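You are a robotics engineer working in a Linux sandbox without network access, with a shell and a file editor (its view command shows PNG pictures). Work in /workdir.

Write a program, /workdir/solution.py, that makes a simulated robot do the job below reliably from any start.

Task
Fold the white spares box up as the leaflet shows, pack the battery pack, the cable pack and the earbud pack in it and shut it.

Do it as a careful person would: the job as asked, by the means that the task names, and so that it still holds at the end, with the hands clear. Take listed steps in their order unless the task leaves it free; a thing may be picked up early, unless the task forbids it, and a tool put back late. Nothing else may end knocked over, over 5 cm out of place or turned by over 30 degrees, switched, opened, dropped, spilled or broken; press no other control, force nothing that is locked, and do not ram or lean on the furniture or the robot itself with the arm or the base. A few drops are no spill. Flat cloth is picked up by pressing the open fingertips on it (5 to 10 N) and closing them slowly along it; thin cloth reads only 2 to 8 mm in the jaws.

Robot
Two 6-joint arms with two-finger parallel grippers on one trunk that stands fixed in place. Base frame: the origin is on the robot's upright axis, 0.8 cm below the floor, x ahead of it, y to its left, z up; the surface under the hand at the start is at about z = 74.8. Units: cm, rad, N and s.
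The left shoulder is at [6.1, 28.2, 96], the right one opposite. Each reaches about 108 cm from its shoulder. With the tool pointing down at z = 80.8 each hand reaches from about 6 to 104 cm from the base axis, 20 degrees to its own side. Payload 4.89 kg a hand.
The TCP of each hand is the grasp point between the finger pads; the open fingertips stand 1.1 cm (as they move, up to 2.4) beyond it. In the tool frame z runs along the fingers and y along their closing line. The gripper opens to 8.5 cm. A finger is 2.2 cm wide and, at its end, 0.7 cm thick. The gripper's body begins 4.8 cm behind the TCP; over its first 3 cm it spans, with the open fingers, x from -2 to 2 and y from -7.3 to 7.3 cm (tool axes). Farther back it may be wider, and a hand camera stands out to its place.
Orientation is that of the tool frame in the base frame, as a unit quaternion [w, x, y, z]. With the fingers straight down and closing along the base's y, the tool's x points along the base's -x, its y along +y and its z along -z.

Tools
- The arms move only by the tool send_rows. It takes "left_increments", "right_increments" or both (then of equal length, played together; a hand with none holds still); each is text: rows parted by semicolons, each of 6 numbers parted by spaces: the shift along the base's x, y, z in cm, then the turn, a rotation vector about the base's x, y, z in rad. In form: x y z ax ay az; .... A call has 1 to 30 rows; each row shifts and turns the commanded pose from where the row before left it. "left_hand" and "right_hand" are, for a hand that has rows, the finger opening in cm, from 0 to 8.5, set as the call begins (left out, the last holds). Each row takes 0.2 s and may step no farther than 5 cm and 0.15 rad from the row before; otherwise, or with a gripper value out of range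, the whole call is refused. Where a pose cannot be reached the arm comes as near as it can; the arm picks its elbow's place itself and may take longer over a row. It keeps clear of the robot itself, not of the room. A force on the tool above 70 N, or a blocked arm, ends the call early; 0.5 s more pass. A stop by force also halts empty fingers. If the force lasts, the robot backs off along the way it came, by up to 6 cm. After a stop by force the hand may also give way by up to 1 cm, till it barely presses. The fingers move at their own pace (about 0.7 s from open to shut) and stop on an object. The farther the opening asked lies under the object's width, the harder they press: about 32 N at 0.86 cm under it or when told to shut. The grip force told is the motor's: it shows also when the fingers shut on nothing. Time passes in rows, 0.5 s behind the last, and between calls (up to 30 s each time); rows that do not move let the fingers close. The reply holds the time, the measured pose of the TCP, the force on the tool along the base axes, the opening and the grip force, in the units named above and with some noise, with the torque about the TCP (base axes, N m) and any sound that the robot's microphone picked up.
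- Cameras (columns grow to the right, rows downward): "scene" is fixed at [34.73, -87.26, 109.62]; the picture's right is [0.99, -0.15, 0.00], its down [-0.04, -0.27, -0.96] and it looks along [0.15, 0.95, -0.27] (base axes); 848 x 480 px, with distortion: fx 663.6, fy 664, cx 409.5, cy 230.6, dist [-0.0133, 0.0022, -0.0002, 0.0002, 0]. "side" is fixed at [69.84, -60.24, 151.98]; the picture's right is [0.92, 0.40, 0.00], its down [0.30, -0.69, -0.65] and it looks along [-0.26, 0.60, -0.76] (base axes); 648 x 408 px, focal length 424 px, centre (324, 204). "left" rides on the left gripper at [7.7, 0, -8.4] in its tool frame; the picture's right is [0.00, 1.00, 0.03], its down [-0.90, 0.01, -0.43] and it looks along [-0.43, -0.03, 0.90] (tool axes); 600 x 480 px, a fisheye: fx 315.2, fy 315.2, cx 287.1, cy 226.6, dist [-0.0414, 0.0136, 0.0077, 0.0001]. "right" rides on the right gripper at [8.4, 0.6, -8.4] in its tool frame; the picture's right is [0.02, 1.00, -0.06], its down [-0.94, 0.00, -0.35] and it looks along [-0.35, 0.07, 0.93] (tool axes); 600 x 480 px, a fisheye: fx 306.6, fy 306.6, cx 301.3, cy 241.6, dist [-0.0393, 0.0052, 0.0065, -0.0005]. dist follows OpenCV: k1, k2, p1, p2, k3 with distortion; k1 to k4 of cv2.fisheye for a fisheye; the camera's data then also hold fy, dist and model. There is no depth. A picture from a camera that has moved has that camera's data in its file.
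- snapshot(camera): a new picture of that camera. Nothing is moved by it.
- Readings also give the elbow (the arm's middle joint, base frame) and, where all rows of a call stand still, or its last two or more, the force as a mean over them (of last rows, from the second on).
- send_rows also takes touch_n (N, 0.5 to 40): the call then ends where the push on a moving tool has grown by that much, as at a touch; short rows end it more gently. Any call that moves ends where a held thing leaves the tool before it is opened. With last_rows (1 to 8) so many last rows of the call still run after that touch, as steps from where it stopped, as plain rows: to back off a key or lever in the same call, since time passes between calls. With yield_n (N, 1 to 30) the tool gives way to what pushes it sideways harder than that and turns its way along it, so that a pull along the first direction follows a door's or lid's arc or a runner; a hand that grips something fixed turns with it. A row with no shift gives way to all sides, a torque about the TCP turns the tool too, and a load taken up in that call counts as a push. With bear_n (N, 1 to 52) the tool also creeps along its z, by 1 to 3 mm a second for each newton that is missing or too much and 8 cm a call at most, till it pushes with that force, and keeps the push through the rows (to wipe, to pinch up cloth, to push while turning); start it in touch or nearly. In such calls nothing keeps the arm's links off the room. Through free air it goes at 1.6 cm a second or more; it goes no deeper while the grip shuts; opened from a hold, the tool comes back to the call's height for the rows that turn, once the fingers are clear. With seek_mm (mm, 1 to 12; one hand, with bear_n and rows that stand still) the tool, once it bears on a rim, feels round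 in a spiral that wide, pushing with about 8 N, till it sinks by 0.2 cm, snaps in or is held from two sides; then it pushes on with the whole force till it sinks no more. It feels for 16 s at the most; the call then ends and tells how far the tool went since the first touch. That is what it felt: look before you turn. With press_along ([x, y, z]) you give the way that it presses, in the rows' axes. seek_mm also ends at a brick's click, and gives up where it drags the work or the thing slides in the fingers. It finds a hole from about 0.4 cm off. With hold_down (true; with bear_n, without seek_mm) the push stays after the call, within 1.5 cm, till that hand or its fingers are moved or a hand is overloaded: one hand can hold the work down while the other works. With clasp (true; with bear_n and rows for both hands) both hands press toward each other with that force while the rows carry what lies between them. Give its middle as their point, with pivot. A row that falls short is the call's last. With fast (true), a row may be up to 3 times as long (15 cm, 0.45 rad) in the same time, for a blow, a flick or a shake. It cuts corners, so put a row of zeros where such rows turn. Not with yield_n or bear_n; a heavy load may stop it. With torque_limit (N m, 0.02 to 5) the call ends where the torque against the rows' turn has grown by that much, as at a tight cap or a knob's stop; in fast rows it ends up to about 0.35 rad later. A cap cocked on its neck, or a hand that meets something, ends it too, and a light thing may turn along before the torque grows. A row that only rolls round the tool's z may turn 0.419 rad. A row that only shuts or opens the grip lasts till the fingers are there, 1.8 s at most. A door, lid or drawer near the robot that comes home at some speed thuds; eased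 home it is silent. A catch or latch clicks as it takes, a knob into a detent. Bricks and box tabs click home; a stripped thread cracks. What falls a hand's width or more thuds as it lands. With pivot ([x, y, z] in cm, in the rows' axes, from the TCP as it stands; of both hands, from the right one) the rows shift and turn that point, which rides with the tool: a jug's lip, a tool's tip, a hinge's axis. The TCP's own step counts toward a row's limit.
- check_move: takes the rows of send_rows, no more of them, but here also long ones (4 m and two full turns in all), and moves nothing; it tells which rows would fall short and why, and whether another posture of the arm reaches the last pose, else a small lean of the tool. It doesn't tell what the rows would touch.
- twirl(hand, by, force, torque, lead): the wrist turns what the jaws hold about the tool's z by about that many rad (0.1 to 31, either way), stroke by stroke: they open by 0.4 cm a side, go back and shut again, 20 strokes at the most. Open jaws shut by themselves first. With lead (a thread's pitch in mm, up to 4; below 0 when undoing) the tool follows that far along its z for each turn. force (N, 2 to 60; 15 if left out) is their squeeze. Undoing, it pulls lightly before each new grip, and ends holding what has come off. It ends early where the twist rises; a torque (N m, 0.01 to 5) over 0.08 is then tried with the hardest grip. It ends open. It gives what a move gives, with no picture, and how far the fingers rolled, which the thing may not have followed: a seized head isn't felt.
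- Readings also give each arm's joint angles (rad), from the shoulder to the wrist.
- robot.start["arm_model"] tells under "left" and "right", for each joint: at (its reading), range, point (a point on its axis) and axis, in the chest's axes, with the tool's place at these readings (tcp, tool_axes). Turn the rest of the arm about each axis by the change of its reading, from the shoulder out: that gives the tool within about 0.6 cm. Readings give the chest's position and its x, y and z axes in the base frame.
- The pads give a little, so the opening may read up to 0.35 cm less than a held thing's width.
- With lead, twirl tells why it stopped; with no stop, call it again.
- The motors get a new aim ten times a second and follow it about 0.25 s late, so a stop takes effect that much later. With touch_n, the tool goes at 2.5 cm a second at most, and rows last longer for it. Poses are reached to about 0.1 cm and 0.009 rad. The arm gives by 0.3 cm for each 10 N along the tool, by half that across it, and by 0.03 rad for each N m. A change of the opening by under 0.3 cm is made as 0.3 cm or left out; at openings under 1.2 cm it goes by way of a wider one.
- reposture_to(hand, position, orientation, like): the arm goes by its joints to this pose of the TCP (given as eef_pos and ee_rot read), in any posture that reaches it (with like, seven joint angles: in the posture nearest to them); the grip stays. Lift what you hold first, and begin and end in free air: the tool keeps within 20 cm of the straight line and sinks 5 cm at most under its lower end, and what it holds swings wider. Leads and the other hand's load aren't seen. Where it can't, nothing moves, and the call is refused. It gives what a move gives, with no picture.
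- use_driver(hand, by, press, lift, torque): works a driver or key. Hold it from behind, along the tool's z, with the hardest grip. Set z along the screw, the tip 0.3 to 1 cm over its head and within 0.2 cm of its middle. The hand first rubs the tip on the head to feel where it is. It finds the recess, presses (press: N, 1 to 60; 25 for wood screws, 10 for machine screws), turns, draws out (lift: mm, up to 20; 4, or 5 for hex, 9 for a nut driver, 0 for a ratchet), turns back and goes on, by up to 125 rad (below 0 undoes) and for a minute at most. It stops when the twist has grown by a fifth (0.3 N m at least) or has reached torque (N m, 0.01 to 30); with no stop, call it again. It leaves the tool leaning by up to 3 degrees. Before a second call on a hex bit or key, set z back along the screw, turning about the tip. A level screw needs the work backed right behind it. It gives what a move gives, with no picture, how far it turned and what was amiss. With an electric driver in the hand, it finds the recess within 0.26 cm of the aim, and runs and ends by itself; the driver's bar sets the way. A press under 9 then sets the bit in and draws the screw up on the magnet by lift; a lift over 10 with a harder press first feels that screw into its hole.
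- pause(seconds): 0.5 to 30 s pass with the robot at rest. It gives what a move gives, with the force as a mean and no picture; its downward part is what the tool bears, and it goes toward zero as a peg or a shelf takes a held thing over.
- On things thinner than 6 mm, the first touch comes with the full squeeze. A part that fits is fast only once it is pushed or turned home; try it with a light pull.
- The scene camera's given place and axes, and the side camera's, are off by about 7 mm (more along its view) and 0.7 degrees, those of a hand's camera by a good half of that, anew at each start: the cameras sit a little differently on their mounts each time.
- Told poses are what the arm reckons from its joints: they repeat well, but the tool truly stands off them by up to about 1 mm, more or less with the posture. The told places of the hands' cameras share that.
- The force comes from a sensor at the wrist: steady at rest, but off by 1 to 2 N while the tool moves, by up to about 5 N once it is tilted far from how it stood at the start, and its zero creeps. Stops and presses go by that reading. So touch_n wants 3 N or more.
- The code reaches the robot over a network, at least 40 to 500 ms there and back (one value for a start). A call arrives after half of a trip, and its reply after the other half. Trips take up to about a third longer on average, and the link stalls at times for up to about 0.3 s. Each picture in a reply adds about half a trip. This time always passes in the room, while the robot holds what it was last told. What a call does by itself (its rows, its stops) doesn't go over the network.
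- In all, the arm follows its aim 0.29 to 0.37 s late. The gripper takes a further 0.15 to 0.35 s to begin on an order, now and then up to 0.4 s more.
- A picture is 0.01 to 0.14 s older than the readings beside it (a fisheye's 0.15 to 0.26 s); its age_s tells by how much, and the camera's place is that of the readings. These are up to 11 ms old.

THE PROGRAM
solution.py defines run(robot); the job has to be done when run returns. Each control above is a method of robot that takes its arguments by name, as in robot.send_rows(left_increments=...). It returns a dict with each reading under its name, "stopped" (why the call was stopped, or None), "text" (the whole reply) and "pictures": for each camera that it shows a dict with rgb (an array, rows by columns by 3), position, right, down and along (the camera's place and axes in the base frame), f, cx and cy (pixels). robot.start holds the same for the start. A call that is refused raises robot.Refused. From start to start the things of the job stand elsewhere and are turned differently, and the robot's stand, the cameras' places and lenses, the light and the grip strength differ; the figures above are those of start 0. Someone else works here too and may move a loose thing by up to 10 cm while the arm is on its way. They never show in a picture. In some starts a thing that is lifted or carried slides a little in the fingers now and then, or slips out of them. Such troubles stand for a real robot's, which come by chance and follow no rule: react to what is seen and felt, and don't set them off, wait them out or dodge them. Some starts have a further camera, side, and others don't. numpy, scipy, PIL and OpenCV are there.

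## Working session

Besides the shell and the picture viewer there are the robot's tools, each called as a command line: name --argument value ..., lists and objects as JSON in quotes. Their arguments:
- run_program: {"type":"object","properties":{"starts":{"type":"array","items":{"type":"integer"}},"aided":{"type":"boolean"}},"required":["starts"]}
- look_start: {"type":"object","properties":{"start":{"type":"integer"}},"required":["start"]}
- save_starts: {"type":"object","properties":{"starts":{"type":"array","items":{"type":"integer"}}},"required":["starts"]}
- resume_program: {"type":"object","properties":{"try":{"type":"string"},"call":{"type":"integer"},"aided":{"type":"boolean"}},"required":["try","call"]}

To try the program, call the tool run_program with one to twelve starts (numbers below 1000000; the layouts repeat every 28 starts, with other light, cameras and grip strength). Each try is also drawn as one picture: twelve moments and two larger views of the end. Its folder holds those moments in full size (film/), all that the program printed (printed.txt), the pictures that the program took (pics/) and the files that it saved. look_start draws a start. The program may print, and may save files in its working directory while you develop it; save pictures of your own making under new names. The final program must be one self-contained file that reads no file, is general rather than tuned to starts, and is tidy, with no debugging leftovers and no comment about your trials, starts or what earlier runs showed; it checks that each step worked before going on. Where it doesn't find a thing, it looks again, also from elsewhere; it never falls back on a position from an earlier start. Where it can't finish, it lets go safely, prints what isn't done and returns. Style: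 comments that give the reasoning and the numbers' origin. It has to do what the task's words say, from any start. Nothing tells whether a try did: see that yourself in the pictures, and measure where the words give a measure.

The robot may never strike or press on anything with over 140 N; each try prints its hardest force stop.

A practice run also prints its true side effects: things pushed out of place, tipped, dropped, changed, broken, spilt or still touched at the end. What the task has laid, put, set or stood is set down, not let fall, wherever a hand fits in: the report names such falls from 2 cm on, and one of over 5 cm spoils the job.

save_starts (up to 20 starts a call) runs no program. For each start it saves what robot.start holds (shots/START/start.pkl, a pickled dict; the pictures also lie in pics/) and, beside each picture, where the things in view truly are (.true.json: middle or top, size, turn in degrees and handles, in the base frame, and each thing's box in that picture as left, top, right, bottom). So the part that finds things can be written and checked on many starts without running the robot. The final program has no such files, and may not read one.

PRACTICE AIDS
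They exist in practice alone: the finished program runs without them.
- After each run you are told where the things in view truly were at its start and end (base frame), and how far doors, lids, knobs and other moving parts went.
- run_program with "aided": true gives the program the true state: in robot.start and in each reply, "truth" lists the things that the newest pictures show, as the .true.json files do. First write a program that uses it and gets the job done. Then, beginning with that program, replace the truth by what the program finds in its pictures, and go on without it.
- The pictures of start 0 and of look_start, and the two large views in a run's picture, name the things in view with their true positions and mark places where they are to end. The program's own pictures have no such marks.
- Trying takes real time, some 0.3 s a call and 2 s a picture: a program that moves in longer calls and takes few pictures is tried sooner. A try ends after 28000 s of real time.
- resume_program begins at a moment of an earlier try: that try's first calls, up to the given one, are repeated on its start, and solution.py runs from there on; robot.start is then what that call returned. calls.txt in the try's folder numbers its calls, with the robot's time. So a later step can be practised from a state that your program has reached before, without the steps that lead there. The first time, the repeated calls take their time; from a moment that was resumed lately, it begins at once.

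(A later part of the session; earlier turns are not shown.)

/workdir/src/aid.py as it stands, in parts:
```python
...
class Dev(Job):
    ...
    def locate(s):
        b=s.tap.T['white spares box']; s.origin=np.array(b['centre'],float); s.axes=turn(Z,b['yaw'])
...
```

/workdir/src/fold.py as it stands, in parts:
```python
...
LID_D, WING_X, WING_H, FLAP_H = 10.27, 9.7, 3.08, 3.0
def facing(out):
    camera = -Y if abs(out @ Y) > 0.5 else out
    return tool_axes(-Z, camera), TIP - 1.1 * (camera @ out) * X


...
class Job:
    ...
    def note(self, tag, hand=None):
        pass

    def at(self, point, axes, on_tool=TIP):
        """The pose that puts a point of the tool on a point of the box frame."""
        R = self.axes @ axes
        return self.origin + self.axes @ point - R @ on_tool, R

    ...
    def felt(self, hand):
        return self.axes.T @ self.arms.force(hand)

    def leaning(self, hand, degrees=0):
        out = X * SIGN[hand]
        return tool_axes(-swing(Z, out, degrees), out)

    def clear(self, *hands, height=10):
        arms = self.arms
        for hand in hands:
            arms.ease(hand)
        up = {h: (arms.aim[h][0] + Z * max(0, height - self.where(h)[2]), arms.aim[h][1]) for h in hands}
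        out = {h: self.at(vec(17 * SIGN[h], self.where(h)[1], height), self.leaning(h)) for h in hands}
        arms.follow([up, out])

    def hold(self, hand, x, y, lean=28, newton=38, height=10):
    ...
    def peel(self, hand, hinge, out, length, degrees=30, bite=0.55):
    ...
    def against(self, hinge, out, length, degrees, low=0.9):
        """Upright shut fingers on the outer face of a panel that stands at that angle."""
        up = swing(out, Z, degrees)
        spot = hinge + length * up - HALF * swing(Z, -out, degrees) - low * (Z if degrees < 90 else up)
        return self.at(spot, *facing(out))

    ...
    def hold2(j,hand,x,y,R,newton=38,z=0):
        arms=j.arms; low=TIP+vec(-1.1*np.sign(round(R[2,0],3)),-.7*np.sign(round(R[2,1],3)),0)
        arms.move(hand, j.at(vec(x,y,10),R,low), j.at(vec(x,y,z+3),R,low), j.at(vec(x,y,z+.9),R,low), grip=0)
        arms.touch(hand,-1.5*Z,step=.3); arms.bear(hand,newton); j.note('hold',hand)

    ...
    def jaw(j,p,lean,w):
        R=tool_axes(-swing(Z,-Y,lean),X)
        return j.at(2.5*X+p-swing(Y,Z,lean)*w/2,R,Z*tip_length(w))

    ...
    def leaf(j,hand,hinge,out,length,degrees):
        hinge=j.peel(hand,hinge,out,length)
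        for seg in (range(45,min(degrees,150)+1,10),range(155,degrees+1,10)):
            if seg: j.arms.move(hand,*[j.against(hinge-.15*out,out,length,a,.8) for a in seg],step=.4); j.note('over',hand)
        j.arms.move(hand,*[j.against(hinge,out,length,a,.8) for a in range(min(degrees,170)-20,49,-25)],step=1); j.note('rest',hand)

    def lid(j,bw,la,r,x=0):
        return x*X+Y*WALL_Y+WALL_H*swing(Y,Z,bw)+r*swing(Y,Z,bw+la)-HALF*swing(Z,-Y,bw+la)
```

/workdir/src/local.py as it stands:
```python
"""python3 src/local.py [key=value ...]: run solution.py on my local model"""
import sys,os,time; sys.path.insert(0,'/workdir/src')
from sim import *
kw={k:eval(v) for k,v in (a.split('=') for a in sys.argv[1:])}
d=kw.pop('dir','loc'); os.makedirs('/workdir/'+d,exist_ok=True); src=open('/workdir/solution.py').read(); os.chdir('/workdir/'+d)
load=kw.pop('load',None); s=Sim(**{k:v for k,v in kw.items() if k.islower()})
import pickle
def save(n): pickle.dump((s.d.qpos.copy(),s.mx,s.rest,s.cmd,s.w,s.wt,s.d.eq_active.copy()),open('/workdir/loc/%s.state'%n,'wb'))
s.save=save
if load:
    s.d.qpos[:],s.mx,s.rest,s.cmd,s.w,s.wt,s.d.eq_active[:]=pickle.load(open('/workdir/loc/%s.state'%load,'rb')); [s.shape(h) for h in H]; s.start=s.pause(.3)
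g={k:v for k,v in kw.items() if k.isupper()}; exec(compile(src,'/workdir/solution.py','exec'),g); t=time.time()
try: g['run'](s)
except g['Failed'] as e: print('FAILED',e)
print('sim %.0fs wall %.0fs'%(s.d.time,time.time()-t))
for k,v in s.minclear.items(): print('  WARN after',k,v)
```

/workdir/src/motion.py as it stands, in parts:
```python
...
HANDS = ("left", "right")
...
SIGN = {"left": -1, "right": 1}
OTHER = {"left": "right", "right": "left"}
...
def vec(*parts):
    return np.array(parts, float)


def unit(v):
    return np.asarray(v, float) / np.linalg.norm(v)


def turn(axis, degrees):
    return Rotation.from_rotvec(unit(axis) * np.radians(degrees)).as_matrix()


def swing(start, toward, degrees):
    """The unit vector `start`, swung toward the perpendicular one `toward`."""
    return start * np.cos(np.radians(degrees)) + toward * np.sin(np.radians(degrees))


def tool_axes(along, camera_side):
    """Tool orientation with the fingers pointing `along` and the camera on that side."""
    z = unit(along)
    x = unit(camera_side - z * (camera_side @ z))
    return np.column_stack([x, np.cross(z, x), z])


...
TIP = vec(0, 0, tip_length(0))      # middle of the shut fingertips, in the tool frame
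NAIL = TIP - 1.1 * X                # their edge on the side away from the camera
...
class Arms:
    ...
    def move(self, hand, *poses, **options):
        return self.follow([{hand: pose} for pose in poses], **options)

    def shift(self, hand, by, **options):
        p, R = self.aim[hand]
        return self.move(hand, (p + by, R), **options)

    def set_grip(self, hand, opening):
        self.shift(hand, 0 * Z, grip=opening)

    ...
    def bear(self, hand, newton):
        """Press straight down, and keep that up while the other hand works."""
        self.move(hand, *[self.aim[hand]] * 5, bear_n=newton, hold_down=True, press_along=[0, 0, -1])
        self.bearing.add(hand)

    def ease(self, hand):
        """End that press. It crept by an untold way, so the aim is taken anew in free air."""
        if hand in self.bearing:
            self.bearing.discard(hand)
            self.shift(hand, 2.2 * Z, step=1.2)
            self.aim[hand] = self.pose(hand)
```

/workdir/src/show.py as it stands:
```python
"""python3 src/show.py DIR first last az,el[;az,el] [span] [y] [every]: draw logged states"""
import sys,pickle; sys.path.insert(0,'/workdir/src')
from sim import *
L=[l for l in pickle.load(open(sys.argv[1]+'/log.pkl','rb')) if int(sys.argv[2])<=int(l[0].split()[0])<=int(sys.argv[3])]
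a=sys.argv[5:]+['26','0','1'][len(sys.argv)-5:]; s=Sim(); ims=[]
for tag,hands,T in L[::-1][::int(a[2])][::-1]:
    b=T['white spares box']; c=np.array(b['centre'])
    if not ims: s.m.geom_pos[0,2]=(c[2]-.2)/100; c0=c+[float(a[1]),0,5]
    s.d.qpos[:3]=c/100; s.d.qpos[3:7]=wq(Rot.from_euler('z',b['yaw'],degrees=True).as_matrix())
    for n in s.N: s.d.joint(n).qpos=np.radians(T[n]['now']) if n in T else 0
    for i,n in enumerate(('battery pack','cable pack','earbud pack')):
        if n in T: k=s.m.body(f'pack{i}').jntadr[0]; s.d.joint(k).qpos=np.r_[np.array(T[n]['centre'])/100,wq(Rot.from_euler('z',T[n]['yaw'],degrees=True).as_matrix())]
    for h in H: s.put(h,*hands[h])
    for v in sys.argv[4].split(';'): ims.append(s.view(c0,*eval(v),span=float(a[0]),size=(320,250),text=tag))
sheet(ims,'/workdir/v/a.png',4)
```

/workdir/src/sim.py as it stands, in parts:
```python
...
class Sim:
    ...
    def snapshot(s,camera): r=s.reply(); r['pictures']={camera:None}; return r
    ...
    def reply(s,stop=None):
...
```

```bash
cd /workdir && ./lg 024 zzz; python3 src/show.py runs/024_start3 0 4 "-106,0" 12 -5
```

```text
1 latch r(2.6,-5.0,0.1) F(-0.3,-2.3,4.5) w2.11 wt=77 iw=86 fw=88 lbe=79 ls=88 rfe=90 lfe=90 rs=88 rbe=79 box=0.0,0.0,0.0/-106/0 
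2 latch r(2.6,-5.2,0.1) F(0.4,-0.2,3.6) w1.57 wt=72 iw=99 fw=90 
3 latch r(2.6,-5.4,0.2) F(2.4,-2.1,5.4) w0.93 wt=70 iw=110 
4 open r(2.6,-5.4,0.8) F(-0.4,-0.2,-0.6) w6.02 wt=46 iw=60 fw=53 ls=80 rfe=80 lfe=80 rs=81 
7 front  
86 231.8 s snapshot
```

View /workdir/runs/024_start3/film.png

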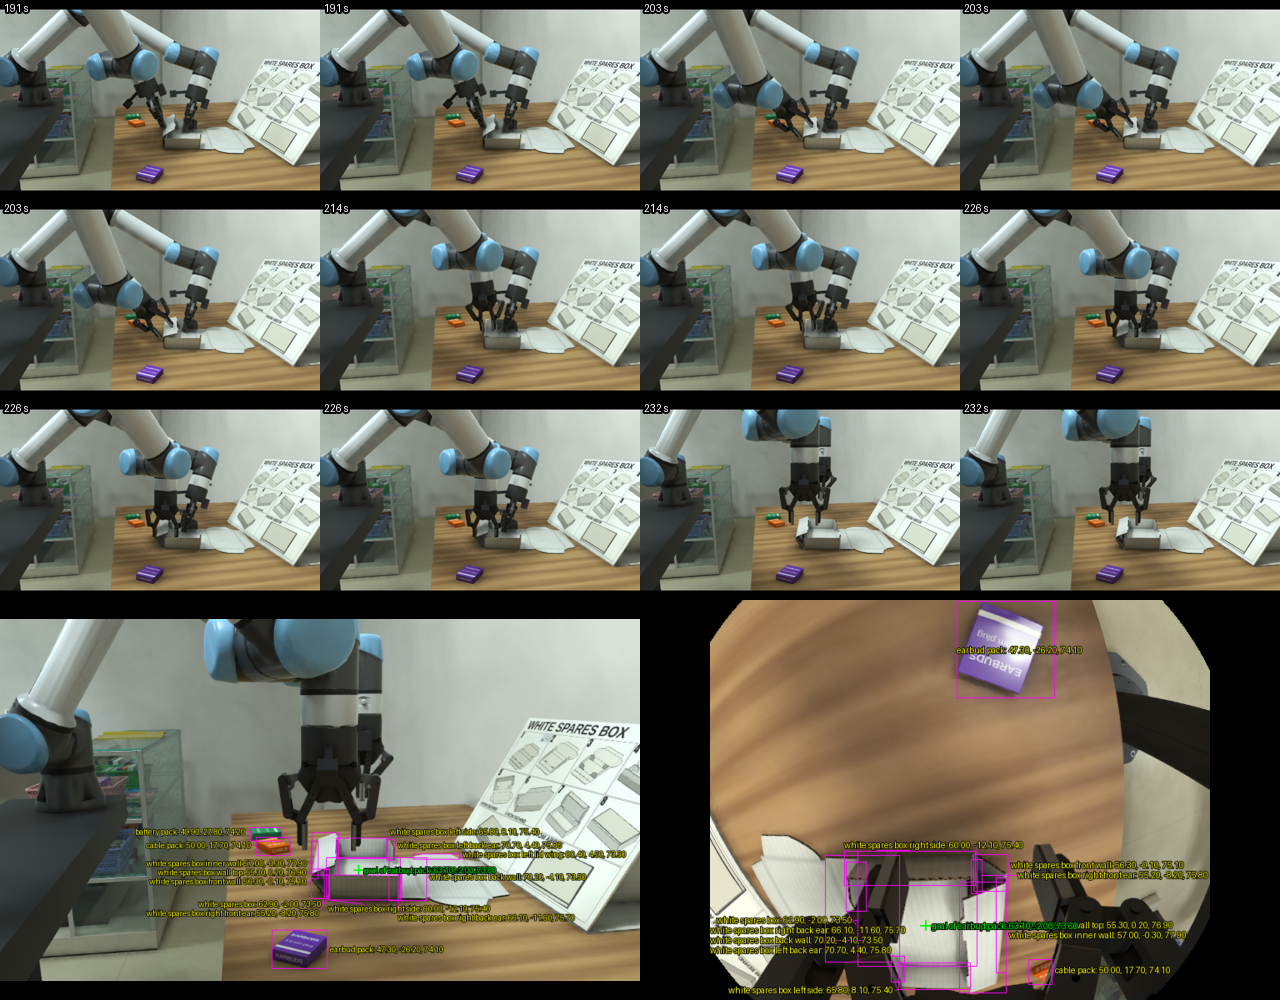

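```bash
cd /workdir && cat > src/x2.py <<'E'
def txt(j): print([l for l in j.arms.reply['text'].split('\n') if not l.startswith(('left','right','chest','time'))])
def leaves(j,flap=185):
    for h in HANDS:
        j.hold(OTHER[h],-2*SIGN[h],15.5); j.leaf(h,vec(WING_X*SIGN[h],15.6,0),X*SIGN[h],WING_H,185); j.clear(*HANDS); j.locate()
def run(robot):
    j=Dev(robot); T=j.tap.T; a=j.arms; a.bearing.add('left')
    j.locate(); now=lambda n:T.get(n,{'now':0})['now']; h='right'
    j.note('start',h)
    a.set_grip(h,1.3); j.note('loose',h); a.shift(h,.9*Z,step=.3); j.note('lift',h); a.set_grip(h,0); j.note('shut',h)
    for k in range(3): a.shift(h,-.3*Z,step=.1); j.note('down',h); txt(j)
    if now('wall top')<87:
        a.ease('left'); a.shift('left',7*Z)
        j.hold2('left',-5.5,-5.1,j.leaning('left',20),10,z=4.2); txt(j)
        a.bear('left',25); j.note('press','left'); txt(j)
    a.set_grip(h,6); j.note('open',h); j.clear(*HANDS); j.tap.snapshot(camera='right'); j.note('free')
    if now('front wall')>80: j.locate(); leaves(j)
E
./mk x2
```

```text
(no output)
```

resume_program --try "024_start3" --call 82 --aided true

```text
start 3: the program ran to its end; ended at 341 s after 46 calls; force stops 0; side effects: none; picture: runs/025_start3/film.png
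truly, at the start (base frame, cm): white spares box middle [62.2, -1.9, 73.5], turned -107.0 degrees; battery pack middle [49.9, 27.8, 74.2], turned 90.0 degrees; white spares box inside top [62.3, -2.0, 73.6], turned -107.0 degrees; cable pack middle [50.0, 17.7, 74.1], turned -162.0 degrees; earbud pack middle [47.3, -26.2, 74.1], turned -39.0 degrees; white spares box right side middle [58.6, -13.5, 73.5], turned to 0.0 degrees (shut 90.0, open 0.0); white spares box right back ear middle [65.8, -15.7, 73.5], turned to 0.0 degrees (shut 90.0, open 0.0); white spares box right front ear middle [51.2, -11.2, 73.5], turned to 0.0 degrees (shut 90.0, open 0.0); white spares box right lid wing middle [73.2, -17.0, 73.5], turned to 0.0 degrees (shut 90.0, open 0.0); white spares box back wall middle [69.5, -4.2, 73.5], turned to -0.0 degrees (shut 90.0, open 0.0); white spares box front wall middle [54.9, 0.3, 73.5], turned to -0.0 degrees (shut 90.0, open 0.0); white spares box lid middle [76.2, -6.3, 73.5], turned to -0.0 degrees (shut 90.0, open 0.0); white spares box wall top middle [52.7, 1.0, 73.5], turned to -0.0 degrees (shut 90.0, open 0.0); white spares box left front ear middle [58.4, 11.9, 73.5], turned to 0.0 degrees (shut 90.0, open 0.0); white spares box inner wall middle [50.6, 1.7, 73.5], turned to 0.0 degrees (shut 90.0, open 0.0); white spares box left side middle [65.8, 9.6, 73.5], turned to 0.0 degrees (shut 90.0, open 0.0)
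truly, at the end (base frame, cm): white spares box middle [63.2, -2.0, 73.5], turned -106.0 degrees; battery pack middle [49.9, 27.8, 74.2], turned 90.0 degrees; white spares box inside top [63.4, -2.1, 73.6], turned -106.0 degrees; cable pack middle [50.0, 17.7, 74.1], turned -162.0 degrees; earbud pack middle [47.3, -26.2, 74.1], turned -39.0 degrees; white spares box left lid wing middle [80.3, 3.1, 74.9], turned to 91.6 degrees (shut 90.0, open 0.0); white spares box right lid wing middle [74.9, -15.4, 74.9], turned to 91.6 degrees (shut 90.0, open 0.0); white spares box left back ear middle [71.0, 4.1, 75.5], turned to 79.0 degrees (shut 90.0, open 0.0); white spares box right back ear middle [66.5, -11.3, 75.5], turned to 79.2 degrees (shut 90.0, open 0.0); white spares box left side middle [66.0, 7.8, 75.5], turned to 88.5 degrees (shut 90.0, open 0.0); white spares box right side middle [60.4, -11.8, 75.5], turned to 88.5 degrees (shut 90.0, open 0.0); white spares box lid middle [77.4, -6.1, 73.5], turned to 0.0 degrees (shut 90.0, open 0.0); white spares box lid flap middle [83.8, -7.9, 73.5], turned to 0.4 degrees (shut 90.0, open 0.0); white spares box back wall middle [70.5, -4.1, 73.5], turned to -0.0 degrees (shut 90.0, open 0.0); leaflet middle [96.1, -10.0, 86.6], turned -95.0 degrees; white spares box wall top middle [58.1, -0.6, 77.5], turned to 80.7 degrees (shut 90.0, open 0.0)
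truly, parts that move: white spares box right side turns from 90 (shut) to 0 (open) degrees: 0 at the start, 0 to 88.5 on the way, 88.5 at the end; white spares box right back ear turns from 90 (shut) to 0 (open) degrees: 0 at the start, 0 to 79.2 on the way, 79.2 at the end; white spares box right front ear turns from 90 (shut) to 0 (open) degrees: 0 at the start, 0 to 0 on the way, 0 at the end; white spares box right lid wing turns from 90 (shut) to 0 (open) degrees: 0 at the start, 0 to 172 on the way, 91.6 at the end; white spares box back wall turns from 90 (shut) to 0 (open) degrees: -0 at the start, -0 to 0.1 on the way, -0 at the end; white spares box front wall turns from 90 (shut) to 0 (open) degrees: -0 at the start, -0 to 90.7 on the way, 89.3 at the end; white spares box lid turns from 90 (shut) to 0 (open) degrees: -0 at the start, -0 to 0.1 on the way, 0 at the end; white spares box wall top turns from 90 (shut) to 0 (open) degrees: -0 at the start, -0 to 80.7 on the way, 80.7 at the end
[]
[]
[]
[]
[]
```

```bash
cd /workdir && ./lg 025 zzz; cat runs/025*/printed.txt
```

```text
0 start r(2.5,-5.5,0.2) F(2.4,-2.1,5.4) w0.93 iw=110 fw=90 wt=70 lbe=79 ls=88 rs=88 rbe=79 box=0.0,0.0,0.0/-106/0 
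1 loose r(2.6,-5.4,0.2) F(-0.6,1.9,0.0) w1.34 iw=106 fw=89 wt=69 
2 lift r(2.6,-5.4,0.8) F(-1.1,3.4,-2.4) w1.34  
3 shut r(2.6,-5.4,0.8) F(2.7,-1.3,-0.8) w0.93 iw=110 fw=90 wt=70 
4 down r(2.6,-5.4,0.8) F(5.1,-2.6,2.6) w0.93 iw=111 
5 down r(2.5,-5.4,0.8) F(5.8,-1.3,9.8) w0.93 iw=110 
6 down r(2.5,-5.4,0.8) F(4.3,-2.9,15.8) w0.93  
11 hold l(-4.5,-5.1,4.5) F(2.6,-1.4,9.7) iw=109 wt=72 box=-0.1,0.0,0.0/-106/0 
12 press l(-4.5,-5.0,4.5) F(1.7,-5.7,24.5) iw=108 
13 open r(2.5,-5.4,1.3) F(-0.1,-0.8,-0.6) w5.95 iw=98 fw=91 wt=81 heard: click, click
16 free fw=89 
19 hold r(1.0,15.4,0.6) F(5.0,-11.6,37.3) box=0.0,0.0,0.0/-106/0 
24 edge l(-13.9,15.7,-0.1) F(-1.3,-0.6,1.6)  
26 peeled l(-13.4,15.6,1.5) F(-10.2,-0.2,3.1) llw=34 
27 over l(-8.9,15.6,1.5) F(-2.8,-1.7,2.6) llw=144 
28 over l(-8.4,15.6,0.4) F(-2.9,-2.3,10.9) llw=172 
29 rest l(-12.8,15.5,1.4) F(1.3,0.2,0.9) llw=92 
34 hold l(-1.0,15.5,0.6) F(0.7,-12.2,38.9)  
39 edge r(13.9,15.8,-0.2) F(1.0,-1.4,-0.1)  
41 peeled r(13.3,15.7,1.5) F(12.3,-0.4,2.2) rlw=36 box=-0.1,0.1,0.0/-106/0 
42 over r(8.9,15.7,1.4) F(2.8,-1.2,1.3) rlw=145 
43 over r(8.4,15.7,0.4) F(4.9,-2.0,10.6) rlw=172 
44 rest r(12.8,15.7,1.4) F(-0.9,-0.7,-0.5) rlw=92 
128 340.9 s send_rows
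[]
[]
[]
[]
[]
```

```bash
cd /workdir
cat > src/x2.py <<'E'
def flap(j,deg=185):
    j.hold2('left',-2.5,13,tool_axes(-unit(Z-.5*X),-Y)); j.leaf('right',vec(1,19.84,0),Y,3.0,deg); j.clear(*HANDS); j.locate()
def shut(j):
    a=j.arms; R,nail=facing(Y); h='right'
    j.hold2('left',-5.5,0,tool_axes(-unit(Z-.3*X-.2*Y),-Y))
    j.peel(h,vec(3,5.65,0),Y,14.33,20,.4)
    a.move(h,*[j.against(vec(3,5.65,0),Y,14.19,t,.5) for t in range(25,66,5)],step=.6); j.note('up',h)
    a.move(h,*[j.against(vec(3,5.65,0),Y,14.19,t,.5+(t-65)*.09) for t in range(70,96,5)],step=.6); j.note('up',h)
    a.move(h,*[j.against(vec(3,5.65,0),Y,14.19,t,3) for t in range(85,34,-10)],step=2); j.note('rest',h)
    a.ease('left'); a.shift('left',6*Z); j.locate()
    j.hold2('left',-6,-5.3,tool_axes(-unit(Z-.5*X-.3*Y),-X),25,z=4)
    R=tool_axes(-swing(Z,X,15),X); low=TIP-.7*np.sign(R[1,1])*Y+1.1*X
    a.move(h,j.at(j.lid(35,0,10,3)+2*Y,R,low))
    a.move(h,*[j.at(j.lid(t,0,8.5,3)+.5*Y,R,low) for t in range(40,91,10)],step=1); j.note('up',h)
    for seg in ((10,20,30),(40,45)):
        a.move(h,*[j.at(j.lid(91,t,8.5-t*.02,3),R,low) for t in seg],step=.5); j.note('lid',h)
    a.ease('left'); a.shift('left',j.axes@vec(-10,-4,2)); j.note('free',h)
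    for seg in ((55,),(65,),(72,),(80,),(88,),(92,)):
        a.move(h,*[j.at(j.lid(91,t,7.6,3),R,low) for t in seg],step=.4); j.note('lid',h)
    for k in range(3): a.shift(h,Z*(1+k)); j.note('off',h)
def run(robot):
    j=Dev(robot); T=j.tap.T; a=j.arms
    j.locate(); now=lambda n:T.get(n,{'now':0})['now']
    if now('left lid wing')<30:
        for h in HANDS: j.hold(OTHER[h],-2*SIGN[h],15.5); j.leaf(h,vec(WING_X*SIGN[h],15.6,0),X*SIGN[h],WING_H,165); j.clear(*HANDS); j.locate()
        j.save('wings')
    if now('lid flap')<30: flap(j,165 if type(robot).__name__=='Sim' else 185); j.save('leaves')
    shut(j)
E
./mk x2;  python3 src/local.py "load='front'"; tail -n +14 loc/log.txt
```

```text
FAILED a panel would not lift
sim 192s wall 45s
  WARN after ('33 hold', 'hands') (0.4, ('left link12', 'right cam'))
  WARN after ('38 edge', 'hands') (-0.01, ('left link12', 'right cam'))
  WARN after ('38 edge', 'touch right cam') (0, 'left link12')
  WARN after ('38 edge', 'touch left link12') (0, 'right cam')
  WARN after ('40 peeled', 'hands') (-0.0, ('left link12', 'right cam'))
  WARN after ('40 peeled', 'touch right cam') (0, 'left link12')
  WARN after ('40 peeled', 'touch left link12') (0, 'right cam')
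  WARN after ('45 edge', 'hands') (-0.0, ('left link12', 'right cam'))
  WARN after ('45 edge', 'touch right cam') (0, 'left link12')
  WARN after ('45 edge', 'touch left link12') (0, 'right cam')
  WARN after ('47 peeled', 'hands') (-0.0, ('left link12', 'right cam'))
  WARN after ('47 peeled', 'touch right cam') (0, 'left link12')
  WARN after ('47 peeled', 'touch left link12') (0, 'right cam')
  WARN after ('48 over', 'hands') (-0.0, ('left link12', 'right cam'))
  WARN after ('48 over', 'touch right cam') (0, 'left link12')
  WARN after ('48 over', 'touch left link12') (0, 'right cam')
  WARN after ('49 over', 'hands') (-0.0, ('left link12', 'right cam'))
  WARN after ('49 over', 'touch right cam') (0, 'left link12')
  WARN after ('49 over', 'touch left link12') (0, 'right cam')
  WARN after ('50 rest', 'hands') (-0.0, ('left link12', 'right cam'))
  WARN after ('50 rest', 'touch right cam') (0, 'left link12')
  WARN after ('50 rest', 'touch left link12') (0, 'right cam')
38 edge r(0.8,24.0,-0.1) F(0.0,0.2,0.1) O(0,-0,36)  
40 peeled r(1.2,23.0,1.3) F(7.0,1.3,-1.9) O(-4,-5,35) lf=4 box=-0.2,-0.2,0.0/-91/0 
45 edge r(0.8,23.8,-0.1) F(0.0,0.4,0.2) O(-1,-3,36)  
47 peeled r(1.2,23.2,1.2) F(7.8,16.0,-5.0) O(-5,-6,36) lf=28 box=-0.3,-0.4,0.0/-91/0 
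48 over r(1.2,18.9,1.5) F(7.9,4.1,1.2) O(-8,-5,34) lf=8 
49 over r(1.2,18.5,0.8) F(7.7,1.4,3.8) O(-5,-5,35)  
50 rest r(1.2,21.8,2.0) F(7.3,-3.6,0.9) O(-5,-4,35)  
55 hold l(-4.6,1.1,0.4) F(1.8,2.3,36.4) box=0.1,0.1,0.0/-91/0 
60 edge r(2.8,19.8,0.3) F(0.0,0.0,0.0) O(-6,-7,18) box=0.2,0.2,0.0/-91/0 
62 peeled r(3.0,18.4,5.2) F(0.0,0.0,0.0) O(6,5,35) box=0.5,0.5,0.0/-90/0 
67 edge r(2.8,19.8,0.3) F(0.0,0.0,0.0) O(5,4,36) box=0.6,0.6,0.0/-90/0 
69 peeled r(3.0,18.4,5.2) F(0.0,0.0,0.0) O(7,6,35) box=0.8,0.9,0.0/-89/0 
74 edge r(2.8,19.8,0.2) F(0.0,0.0,0.0) O(3,3,35) box=0.8,0.8,0.0/-89/0 
76 peeled r(3.0,18.4,5.1) F(0.0,0.0,0.0) O(1,1,35)  
81 edge r(2.8,19.8,0.2) F(0.0,0.0,0.0) O(1,0,35)  
83 peeled r(3.0,18.4,5.1) F(0.0,0.0,0.0) O(0,0,35)  
```

```bash
cd /workdir && python3 - <<'E'
s=open('src/fold.py').read()
s=s.replace("""    camera = -Y if abs(out @ Y) > 0.5 else out
    return tool_axes(-Z, camera), TIP - 1.1 * (camera @ out) * X""","""    return tool_axes(-Z, out), NAIL""")
open('src/fold.py','w').write(s)
s=open('src/x2.py').read()
s=s.replace("j.hold2('left',-2.5,13,tool_axes(-unit(Z-.5*X),-Y)); j.leaf('right',vec(1,19.84,0)","j.hold2('left',0,12,tool_axes(-unit(Z-.5*Y-.2*X),-X)); j.leaf('right',vec(0,19.84,0)")
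s=s.replace("    if now('lid flap')<30:","""    if j.origin[0]>58:
        h='right'; P=lambda z:j.jaw(vec(-2.5,-5.3+2,z),0,4)
        a.move(h,P(10),P(1.5),grip=4); a.set_grip(h,0); a.shift(h,.1*Z); j.origin=vec(52,0,j.origin[2]); j.axes=turn(Z,-95); a.move(h,P(1.6),step=1); j.note('drag',h); a.set_grip(h,4); j.clear(*HANDS); j.locate()
    if now('lid flap')<30:""")
open('src/x2.py','w').write(s)
E
./mk x2;  python3 src/local.py "load='wings'" | awk '!s[$5$6$7]++'; cat loc/log.txt
```

```text
FAILED a panel would not lift
sim 109s wall 25s
  WARN after ('10 peeled', 'hands') (-0.0, ('left link01', 'right plug'))
  WARN after ('10 peeled', 'touch right plug') (0, 'left link01')
  WARN after ('10 peeled', 'touch left link01') (0, 'right plug')
3 hold l(1.1,12.5,0.5) F(0.8,-0.3,35.9) fw=90 wt=90 iw=90 rs=89 rfe=89 rbe=79 rlw=92 ls=89 lfe=89 lbe=79 llw=92 box=0.0,0.0,0.0/-90/0 
8 edge r(-0.2,24.0,-0.1) F(-0.0,0.2,0.1) O(0,-0,36)  
10 peeled r(0.0,23.4,1.4) F(0.0,16.7,0.0) O(0,-3,36) lf=31 box=0.0,-0.1,0.0/-90/0 
11 over r(0.0,19.0,1.5) F(0.4,-0.2,4.3) O(4,3,37) lf=19 box=0.0,0.1,0.0/-91/0 
12 over r(0.0,18.7,1.3) F(1.3,2.8,20.8) O(4,4,35)  
13 rest r(-0.0,22.1,2.0) F(0.0,0.0,0.0) O(6,8,37)  
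18 hold l(-4.8,1.2,0.4) F(2.5,2.8,37.5) box=0.1,0.1,0.0/-91/0 
23 edge r(2.9,21.7,0.3) F(0.5,-1.2,3.9) O(6,5,37) bw=1 l=-1 lf=3 box=0.2,0.2,0.0/-90/0 
25 peeled r(3.0,20.4,5.1) F(0.0,0.0,0.0) O(6,5,38) bw=0 l=0 lf=19 box=0.4,0.4,0.0/-90/0 
30 edge r(2.9,21.7,0.3) F(0.4,-2.1,3.3) O(11,10,38) bw=1 l=-1 lf=4 box=0.5,0.4,0.0/-90/0 
32 peeled r(3.0,20.4,5.1) F(0.0,0.0,0.0) O(7,6,39) bw=0 l=0 lf=19 box=0.7,0.6,0.0/-90/0 
37 edge r(2.8,19.8,0.3) F(0.0,-0.1,0.1) O(4,3,38) lf=17 box=0.7,0.6,0.0/-89/0 
39 peeled r(3.0,18.4,5.1) F(0.0,0.0,0.0) O(4,3,37) lf=19 box=0.8,0.9,0.0/-89/0 
44 edge r(2.8,19.8,0.2) F(-0.0,0.3,1.8) O(2,1,37) box=0.8,0.8,0.0/-89/0 
46 peeled r(3.0,18.4,5.1) F(0.0,0.0,0.0) O(1,0,37)  
```

```bash
cd /workdir && python3 - <<'E'
s=open('src/fold.py').read()
s=s.replace("""        hinge=j.peel(hand,hinge,out,length)
        for seg in (range(45,min(degrees,150)+1,10)""","""        hinge=j.peel(hand,hinge,out,length,52)
        for seg in (range(75,min(degrees,150)+1,10)""")
open('src/fold.py','w').write(s)
s=open('src/x2.py').read()
s=s.replace("0,12,tool_axes(-unit(Z-.5*Y-.2*X),-X))","-1,11,tool_axes(-unit(Z-.7*Y-.2*X),-X))")
open('src/x2.py','w').write(s)
E
./mk x2;  python3 src/local.py "load='wings'" | awk '!s[$5$6$7]++'; cat loc/log.txt
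```

```text
FAILED a panel would not lift
sim 110s wall 31s
3 hold l(0.1,11.5,0.6) F(0.8,-0.4,35.8) fw=90 wt=90 iw=90 rs=89 rfe=89 rbe=79 rlw=92 ls=89 lfe=89 lbe=79 llw=92 box=0.0,0.0,0.0/-90/0 
8 edge r(-0.2,24.0,-0.1) F(-0.0,0.3,-0.1) O(0,0,36)  
10 peeled r(0.0,22.5,2.3) F(0.6,5.9,-3.2) O(-0,-3,35) lf=59 box=0.0,-0.1,0.0/-90/0 
11 over r(-0.0,19.1,1.6) F(-0.0,1.6,7.7) O(0,-2,36) lf=139 
12 over r(-0.0,18.7,0.9) F(-0.0,-1.1,9.2) O(1,0,38) lf=158 
13 rest r(-0.0,22.1,2.0) F(0.0,0.0,0.0) O(1,-0,37) lf=89 
18 hold l(-4.8,1.2,0.4) F(2.1,2.6,37.3) box=0.1,0.1,0.0/-90/0 
23 edge r(2.8,21.4,-0.1) F(0.0,0.0,0.0) O(6,5,37) lf=90 box=0.3,0.3,0.0/-90/0 
25 peeled r(3.0,20.1,4.8) F(0.0,0.0,0.0) O(9,7,37) lf=89 box=0.3,0.0,0.0/-92/0 
30 edge r(2.8,21.2,-0.1) F(0.0,0.0,0.0) O(7,6,38) lf=90 box=0.4,0.1,0.0/-92/0 
32 peeled r(3.0,19.8,4.8) F(0.0,0.0,0.0) O(7,5,37) lf=89 box=0.4,-0.2,0.0/-94/0 
37 edge r(2.8,20.9,-0.1) F(0.6,2.3,0.0) O(12,9,38) lf=90 box=0.5,-0.2,0.0/-94/0 
39 peeled r(3.0,19.5,4.8) F(0.0,0.0,0.0) O(7,4,37) lf=89 box=0.4,-0.5,0.0/-97/0 
44 edge r(2.8,20.6,-0.1) F(0.0,0.8,-0.1) O(7,5,38) lf=90 box=0.6,-0.5,0.0/-97/0 
46 peeled r(3.0,19.2,4.8) F(0.0,0.0,0.0) O(7,4,38) lf=89 box=0.5,-0.8,0.0/-99/0 
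```

```bash
cd /workdir && cat > src/x2.py <<'E'
def flap(j,deg=185):
    j.hold2('left',-1,11,tool_axes(-unit(Z-.7*Y-.2*X),-X)); j.leaf('right',vec(0,19.84,0),Y,3.0,deg); j.clear(*HANDS); j.locate()
def back(j):
    a=j.arms; h='right'; H=vec(0,5.65,0)
    j.hold('left',-1,0,15)
    j.peel(h,H,Y,14.33,20,.4)
    a.move(h,*[j.against(H,Y,14.19,t,.5) for t in range(25,66,5)],step=.6); j.note('up',h)
    a.move(h,*[j.against(H,Y,14.19,t,.5+(t-65)*.09) for t in range(70,106,5)],step=.6); j.note('up',h)
    a.move(h,*[j.against(H,Y,14.19,t,3) for t in range(85,34,-10)],step=2); j.note('rest',h)
    a.ease('left'); a.shift('left',6*Z); j.locate()
def shut(j):
    a=j.arms; R,nail=facing(Y); h='right'
    j.hold2('left',-1,-5.3,tool_axes(-unit(Z-.1*X-.8*Y),-X),25,z=4)
    a.move(h,*[j.at(j.lid(t,0,8.5)+.5*Y,R,nail) for t in range(80,91,10)],step=1); j.note('up',h)
    for seg in ((10,),(20,30),(40,45),(55,)):
        a.move(h,*[j.at(j.lid(91,t,8.5),R,nail) for t in seg],step=.5); j.note('lid',h)
    a.ease('left'); a.shift('left',j.axes@vec(-10,-4,2)); j.note('free',h)
    for seg in ((65,),(72,),(80,),(88,),(92,)):
        a.move(h,*[j.at(j.lid(91,t,8.5),R,nail) for t in seg],step=.4); j.note('lid',h)
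        if j.felt(h)[2]>25: break
    j.tap.snapshot(camera='left')
    for k in range(3): a.shift(h,Z*(.5+k)); j.note('off',h)
def run(robot):
    j=Dev(robot); T=j.tap.T; a=j.arms
    j.locate(); now=lambda n:T.get(n,{'now':0})['now']
    if j.origin[0]>58:
        h='right'; P=lambda z:j.jaw(vec(-2.5,-5.3+2,z),0,4)
        a.move(h,P(10),P(1.5),grip=4); a.set_grip(h,0); a.shift(h,.1*Z); j.origin=vec(52,0,j.origin[2]); j.axes=turn(Z,-95); a.move(h,P(1.6),step=1); j.note('drag',h); a.set_grip(h,4); j.clear(*HANDS); j.locate()
    if now('lid flap')<30: flap(j,165 if type(robot).__name__=='Sim' else 185); j.save('leaves')
    if now('back wall')<20: back(j); j.save('back')
    shut(j)
E
./mk x2;  python3 src/local.py "load='leaves'" | awk '!s[$5$6$7]++'; cat loc/log.txt
```

```text
sim 60s wall 11s
  WARN after ('8 edge', 'touch lid flap') (0, 'right fol0')
  WARN after ('11 up', 'hands') (-0.66, ('left arm5', 'right plug'))
  WARN after ('11 up', 'touch right palm') (0, 'left base')
  WARN after ('11 up', 'touch left base') (0, 'right palm')
  WARN after ('12 up', 'hands') (-0.74, ('left arm5', 'right plug'))
3 hold l(0.1,-0.0,0.4) F(0.5,-0.1,36.5) fw=90 wt=90 iw=90 lf=89 rs=89 rfe=89 rbe=79 rlw=92 ls=89 lfe=89 lbe=79 llw=92 box=0.0,0.0,0.0/-90/0 
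8 edge r(-0.2,21.1,-0.1) F(-0.0,0.3,-0.1) O(1,-1,37) lf=90 
10 peeled r(-0.0,19.9,4.8) F(1.2,2.7,-0.8) O(1,-5,35) bw=14 l=10 box=0.0,-0.2,0.0/-90/0 
11 up r(0.0,12.9,12.3) F(0.0,0.0,0.0) O(1,-3,38) bw=5 l=4 lf=89 
12 up r(0.0,4.5,10.0) F(2.5,8.6,5.9) O(1,-5,36)  
13 rest r(0.0,18.4,5.0) F(0.0,0.0,0.0) O(-0,-3,33)  
18 hold l(0.1,-4.8,4.5) F(0.5,-0.4,24.0) box=0.0,0.0,0.0/-90/0 
19 up r(-0.0,7.4,12.4) F(0.0,0.0,0.0) O(0,-0,24)  
20 lid r(-0.0,5.2,12.3) F(0.0,0.0,0.0) O(0,-0,24)  
21 lid r(-0.0,2.4,11.3) F(0.0,0.0,0.0) O(0,-0,24)  
22 lid r(0.0,0.7,9.9) F(0.0,0.0,0.0) O(0,-0,24)  
23 lid r(0.0,-0.3,8.8) F(0.0,0.0,0.0) O(0,-0,24)  
25 free r(0.0,-0.3,8.8) F(0.0,0.0,0.0)  
26 lid r(0.0,-1.0,7.5) F(0.0,0.0,0.0)  
27 lid r(0.0,-1.4,6.5) F(0.0,0.0,0.0)  
28 lid r(0.0,-1.7,5.4) F(0.0,0.0,0.0)  
29 lid r(-0.0,-1.8,4.2) F(0.0,0.0,0.0)  
30 lid r(-0.0,-1.8,3.6) F(0.0,0.0,0.0)  
32 off r(-0.0,-1.8,4.1) F(0.0,0.0,0.0)  
33 off r(-0.0,-1.8,5.6) F(0.0,0.0,0.0)  
34 off r(-0.0,-1.8,8.1) F(0.0,0.0,0.0)  
```

```bash
cd /workdir && python3 - <<'E'
s=open('src/x2.py').read()
a=s.index('def back'); b=s.index('    a.ease(\'left\'); a.shift(\'left\',j.axes@vec(-10')
s=s[:a]+'''def behind(j,t,low,roll):
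    R,nail=facing(Y); return j.at(j.lid(min(t,90),max(0,t-90),LID_D)-low*(Z if t<90 else swing(Y,Z,t)),turn(Y,roll)@R,nail)
def back(j):
    a=j.arms; h='right'; H=vec(0,5.65,0)
    j.hold('left',-2,0,28)
    j.peel(h,H,Y,14.33,42,.4)
    a.move(h,*[behind(j,t,min(2,(t-42)*.08),min(25,t-42)) for t in range(50,76,5)],step=.6); j.note('up',h)
    a.move(h,*[behind(j,t,2,25) for t in range(80,106,5)],step=.6); j.note('up',h)
    a.move(h,*[behind(j,t,2,25) for t in range(85,34,-10)],step=2); j.note('rest',h)
    a.ease('left'); a.shift('left',6*Z); j.locate()
def shut(j):
    a=j.arms; R,nail=facing(Y); h='right'
    j.hold2('left',-1,-5.6,tool_axes(-unit(Z-.1*X-.8*Y),-X),25,z=4)
    a.move(h,*[behind(j,t,2,0) for t in range(35,91,5)],step=1); j.note('up',h)
    for seg in ((10,),(20,30),(40,45),(55,)):
        a.move(h,*[j.at(j.lid(91,t,8.5),R,nail) for t in seg],step=.5); j.note('lid',h)
'''+s[b:]
open('src/x2.py','w').write(s)
E
./mk x2;  python3 src/local.py "load='leaves'" | awk '!s[$5$6$7]++'; cat loc/log.txt
```

```text
sim 114s wall 30s
  WARN after ('11 peeled', 'touch lid flap') (0, 'right link10')
3 hold l(-1.0,-0.0,0.6) F(-3.1,-2.8,30.9) fw=90 wt=90 iw=90 lf=89 rs=89 rfe=89 rbe=79 rlw=92 ls=89 lfe=89 lbe=79 llw=92 box=0.0,0.0,0.0/-90/0 
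8 edge r(-0.2,21.1,-0.1) F(-0.2,0.3,-0.1) O(3,-0,37) lf=90 
11 peeled r(0.0,16.9,9.5) F(0.0,0.0,0.0) O(-1,-7,33) bw=4 l=1 lf=89 box=0.0,-0.3,0.0/-90/0 
16 edge r(-0.1,20.9,-0.1) F(0.6,1.1,0.4) O(1,-3,34) l=2 lf=104 box=0.0,-0.2,0.0/-90/0 
19 peeled r(0.0,16.7,9.5) F(0.0,0.0,0.0) O(1,-6,37) bw=5 l=4 lf=89 box=-0.1,-0.4,0.0/-89/0 
24 edge r(-0.1,20.6,-0.1) F(1.0,2.1,0.6) O(2,-4,36) l=5 lf=108 
27 peeled r(-0.0,16.5,9.5) F(1.4,2.9,-0.4) O(-1,-7,35) bw=25 l=24 lf=91 rbe=80 lbe=80 box=-0.1,-0.6,0.0/-88/0 
28 up r(0.0,10.5,11.7) F(0.0,0.0,0.0) O(0,-5,36) bw=6 l=6 lf=89 rbe=79 lbe=79 
29 up r(0.0,4.7,11.9) F(0.0,0.0,0.0) O(1,-5,36)  
30 rest r(0.0,18.4,6.0) F(0.0,0.0,0.0) O(-1,-3,33)  
35 hold l(0.1,-5.1,4.5) F(0.5,-0.4,24.0) box=0.0,0.0,0.0/-88/0 
36 up r(-0.0,6.8,12.2) F(0.0,0.0,0.0) O(0,-0,24)  
37 lid r(-0.0,5.1,12.3) F(0.0,0.0,0.0) O(0,-0,24)  
38 lid r(-0.0,2.4,11.3) F(0.0,0.0,0.0) O(0,-0,24)  
39 lid r(-0.0,0.6,9.9) F(0.0,0.0,0.0) O(0,-0,24)  
40 lid r(-0.0,-0.3,8.8) F(0.0,0.0,0.0) O(0,-0,24)  
42 free r(-0.0,-0.3,8.8) F(0.0,0.0,0.0)  
43 lid r(-0.0,-1.1,7.5) F(0.0,0.0,0.0)  
44 lid r(-0.0,-1.5,6.5) F(0.0,0.0,0.0)  
45 lid r(-0.0,-1.8,5.4) F(0.0,0.0,0.0)  
46 lid r(-0.0,-1.9,4.2) F(0.0,0.0,0.0)  
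47 lid r(-0.0,-1.9,3.6) F(0.0,0.0,0.0)  
49 off r(-0.0,-1.9,4.1) F(0.0,0.0,0.0)  
50 off r(-0.0,-1.9,5.6) F(0.0,0.0,0.0)  
51 off r(-0.0,-1.9,8.1) F(0.0,0.0,0.0)  
```

```bash
cd /workdir && python3 - <<'E'
s=open('src/x2.py').read()
a=s.index('def back'); b=s.index('def shut')
s=s[:a]+'''def back(j):
    a=j.arms; h='right'; H=vec(0,5.65,0)
    j.hold('left',-3,1,28)
    P=lambda t,z=1.2:j.at(H+turn(X,t)@vec(4,14.15,z),turn(X,t)@j.leaning(h,30))
    a.move(h,P(0,9),P(0),grip=2.5); a.set_grip(h,0); j.note('grip',h)
    for seg in (range(5,31,5),range(35,61,5),range(65,96,5),range(85,44,-10)): a.move(h,*[P(t) for t in seg],step=1.3); j.note('back',h)
    a.set_grip(h,3); a.move(h,P(45,5)); j.note('rest',h)
    j.clear(*HANDS,height=17); j.locate()
'''+s[b:]
s=s.replace("a.move(h,*[behind(j,t,2,0) for t in range(35,91,5)],step=1)","a.move(h,behind(j,30,-10,0),behind(j,30,3,0),grip=0); a.move(h,*[behind(j,t,3-(t-30)/50,0) for t in range(35,91,5)],step=1)")
open('src/x2.py','w').write(s)
E
./mk x2;  python3 src/local.py "load='leaves'" | awk '!s[$5$6$7]++'; cat loc/log.txt
```

```text
sim 46s wall 12s
  WARN after ('7 back', 'touch lid flap') (0, 'left base')
  WARN after ('7 back', 'table') (-5.0, 'right arm4')
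  WARN after ('7 back', 'touch lid') (0, 'left link02')
  WARN after ('7 back', 'force') (np.float64(-47.16), 'left')
  WARN after ('8 back', 'table') (-3.17, 'right arm4')
  WARN after ('8 back', 'force') (np.float64(-47.07), 'left')
3 hold l(-2.0,1.0,0.6) F(0.2,-0.2,36.4) fw=90 wt=90 iw=90 lf=89 rs=89 rfe=89 rbe=79 rlw=92 ls=89 lfe=89 lbe=79 llw=92 box=0.0,0.0,0.0/-90/0 
5 grip r(4.0,19.8,1.2) F(0.5,0.9,-0.1) w0.26 O(1,-0,36) lf=90 
6 back r(4.0,17.3,8.0) F(-5.8,3.5,-0.0) w0.26 O(1,-2,37) bw=22 l=11 lf=87 
7 back r(3.9,11.7,12.7) F(1.0,-3.5,-11.3) w0.26 O(-4,6,25) bw=42 l=25 lf=82 rbe=84 lbe=84 box=0.0,0.1,0.0/-90/0 
8 back r(4.1,3.5,13.8) F(8.0,13.8,-10.3) w0.25 O(-1,-20,30) bw=67 lf=92 rbe=87 lbe=87 box=-0.6,-1.0,0.0/-100/0 
9 back r(3.8,14.8,10.8) F(-10.1,-1.3,-1.7) w0.25 O(6,7,37) bw=35 l=13 lf=87 rbe=83 lbe=83 box=-0.5,0.1,0.0/-92/0 
11 rest r(4.0,12.1,13.6) F(0.0,0.0,0.0) w3.00 O(5,6,35) bw=30 lf=89 rbe=82 lbe=82 box=-0.6,0.1,0.0/-92/0 
16 hold l(0.1,-5.0,4.5) F(1.6,2.0,24.0) bw=29 box=0.0,0.0,0.0/-92/0 
18 up r(-0.0,6.9,12.4) F(-0.1,1.5,-0.5) O(1,-6,24) bw=70 l=24 rbe=88 lbe=88 box=0.0,0.0,0.4/-92/4 
19 lid r(-0.0,5.2,12.3) F(-0.2,1.6,-0.2) O(0,-5,24) bw=78 
20 lid r(-0.0,2.5,11.3) F(-0.3,1.7,0.9) O(0,-2,24) bw=91 l=28 rbe=90 lbe=90 box=0.0,0.0,0.3/-92/3 
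21 lid r(-0.0,0.7,10.0) F(-0.3,2.4,1.9) O(0,-3,24) l=44 
22 lid r(-0.0,-0.2,8.8) F(-0.4,2.4,1.6) O(0,-3,24) l=54 
24 free r(0.0,-0.3,8.8) F(0.0,0.7,2.2) bw=90 l=43 rbe=89 lbe=89 box=-0.4,-2.7,0.0/-93/0 
25 lid r(0.0,-1.0,7.6) F(-0.2,1.0,2.8) l=42 box=-0.7,-4.6,0.0/-93/0 
26 lid r(0.0,-1.4,6.6) F(0.0,0.0,0.0) bw=84 l=37 box=-0.9,-7.0,0.0/-94/0 
27 lid r(0.0,-1.7,5.4) F(0.0,0.0,0.0) bw=39 l=22 rbe=84 lbe=84 llw=91 box=-1.6,-17.8,0.0/-97/0 
28 lid r(0.0,-1.8,4.2) F(0.0,0.0,0.0)  
29 lid r(0.0,-1.8,3.6) F(0.0,0.0,0.0)  
31 off r(0.0,-1.8,4.1) F(0.0,0.0,0.0)  
32 off r(0.0,-1.8,5.6) F(0.0,0.0,0.0)  
33 off r(0.0,-1.8,8.1) F(0.0,0.0,0.0)  
```

```bash
cd /workdir && python3 - <<'E'
s=open('src/x2.py').read()
a=s.index('def behind'); b=s.index('def run')
s=s[:a]+'''def behind(j,t,low):
    R,nail=facing(Y); return j.at(j.lid(min(t,90),max(0,t-90),LID_D)-low*(Z if t<90 else swing(Y,Z,t)),R,nail)
def rim(j,x,lx): j.hold2('left',x,-5.65,tool_axes(-unit(Z-lx*X-.45*Y),-X),30,z=4)
def upright(j):
    a=j.arms; h='right'
    a.move(h,behind(j,15,-14),behind(j,15,3),grip=0); a.move(h,*[behind(j,t,3.2-(t-15)/60) for t in range(20,91,5)],step=1); j.note('up',h)
def back(j):
    a=j.arms; h='right'; H=vec(0,5.65,0)
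    rim(j,-3,.4)
    P=lambda t,z=1.2:j.at(H+turn(X,t)@vec(4,14.19-t*.003,z),turn(X,t)@j.leaning(h,20))
    a.move(h,P(0,9),P(0),grip=2.5); a.set_grip(h,0); j.note('grip',h)
    for seg in (range(5,31,5),range(35,66,5),range(55,24,-10)): a.move(h,*[P(t) for t in seg],step=1.3); j.note('back',h)
    a.set_grip(h,3); a.move(h,P(25,8)); j.note('rest',h)
    upright(j); a.move(h,behind(j,100,2),behind(j,110,2),step=.5); j.note('up',h)
    a.move(h,*[behind(j,t,2) for t in range(95,30,-15)],step=2); j.note('rest',h)
    j.clear(*HANDS,height=17); j.locate()
def shut(j):
    a=j.arms; R,nail=facing(Y); h='right'
    rim(j,-1.5,.2); upright(j)
    for seg in ((10,20,30),(40,50),(58,66)):
        a.move(h,*[j.at(j.lid(91,t,8.3-t*.01),R,nail) for t in seg],step=.5); j.note('lid',h)
    a.ease('left'); a.shift('left',j.axes@vec(-10,-4,2)); j.note('free',h)
    for seg in ((72,),(77,),(82,),(88,),(92,),(95,)):
        a.move(h,*[j.at(j.lid(91,t,7.6),R,nail) for t in seg],step=.4); j.note('lid',h)
        if j.felt(h)[2]>20: break
    j.tap.snapshot(camera='left')
    for k in range(3): a.shift(h,Z*(.7+k)); j.note('off',h)
'''+s[b:]
open('src/x2.py','w').write(s)
E
./mk x2;  python3 src/local.py "load='leaves'" | awk '!s[$5$6$7]++'; cat loc/log.txt
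```

```text
sim 60s wall 8s
  WARN after ('10 rest', 'touch lid flap') (0, 'right link00')
  WARN after ('23 lid', 'hands') (0.72, ('left link02', 'right link10'))
  WARN after ('24 lid', 'hands') (-0.0, ('left link01', 'right plug'))
  WARN after ('24 lid', 'touch right plug') (0, 'left link01')
  WARN after ('24 lid', 'touch left link01') (0, 'right plug')
3 hold l(-2.0,-5.2,4.6) F(0.5,-0.5,28.6) fw=90 wt=90 iw=90 lf=89 rs=89 rfe=89 rbe=79 rlw=92 ls=89 lfe=89 lbe=79 llw=92 box=0.0,0.0,0.0/-90/0 
5 grip r(4.0,19.8,1.2) F(-0.0,0.0,-0.1) w0.26 O(0,-0,29) lf=90 
6 back r(4.0,17.4,8.1) F(1.1,4.7,0.4) w0.26 O(0,-5,29) bw=18 l=11 lf=89 box=0.0,0.0,0.2/-90/2 
7 back r(4.0,10.6,13.3) F(1.4,2.7,2.1) w0.26 O(-2,-1,28) bw=16 l=57 lf=77 box=-0.1,0.4,0.6/-90/6 
8 back r(4.0,18.1,7.1) F(1.4,4.2,2.2) w0.26 O(-1,7,28) bw=2 l=30 lf=83 box=-0.1,0.4,0.1/-90/2 
10 rest r(4.0,15.0,13.3) F(0.0,0.0,0.0) w3.00 O(-1,-1,28) bw=4 l=24 lf=89 box=-0.1,0.3,0.5/-90/5 
12 up r(0.0,6.9,12.2) F(0.0,1.9,-0.2) O(-0,-7,29) bw=18 l=87 box=-0.1,0.0,0.6/-90/6 
13 up r(-0.0,4.2,11.8) F(-0.1,4.1,3.1) O(-0,-6,29) bw=30 l=90 rs=92 rbe=128 rlw=105 ls=92 lbe=127 llw=105 box=-0.1,0.1,0.6/-90/6 
14 rest r(0.0,18.5,6.0) F(0.0,0.0,0.0) O(-0,1,29) bw=8 l=42 rs=89 rbe=79 rlw=92 ls=89 lbe=79 llw=92 box=-0.1,0.1,0.2/-90/2 
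19 hold l(-0.4,-5.1,4.4) F(0.8,0.1,28.6) box=0.0,0.0,0.0/-90/0 
21 up r(0.0,6.9,12.2) F(0.0,0.0,0.0) O(0,1,29)  
22 lid r(0.0,2.7,10.9) F(0.0,0.0,0.0) O(0,1,29)  
23 lid r(0.0,0.7,8.9) F(0.0,0.0,0.0) O(0,0,29)  
24 lid r(0.0,-0.3,7.0) F(0.0,0.0,0.0) O(0,0,29)  
26 free r(0.0,-0.3,7.0) F(0.0,0.0,0.0)  
27 lid r(0.0,-0.5,6.3) F(0.0,0.0,0.0)  
28 lid r(0.0,-0.7,5.6) F(0.0,0.0,0.0)  
29 lid r(0.0,-0.8,5.0) F(0.0,0.0,0.0)  
30 lid r(0.0,-0.9,4.2) F(0.0,0.0,0.0)  
31 lid r(0.0,-0.9,3.7) F(0.0,0.0,0.0)  
32 lid r(0.0,-0.9,3.3) F(0.0,0.0,0.0)  
34 off r(0.0,-0.9,4.0) F(0.0,0.0,0.0)  
35 off r(0.0,-0.9,5.7) F(0.0,0.0,0.0)  
36 off r(0.0,-0.9,8.4) F(0.0,0.0,0.0)  
```

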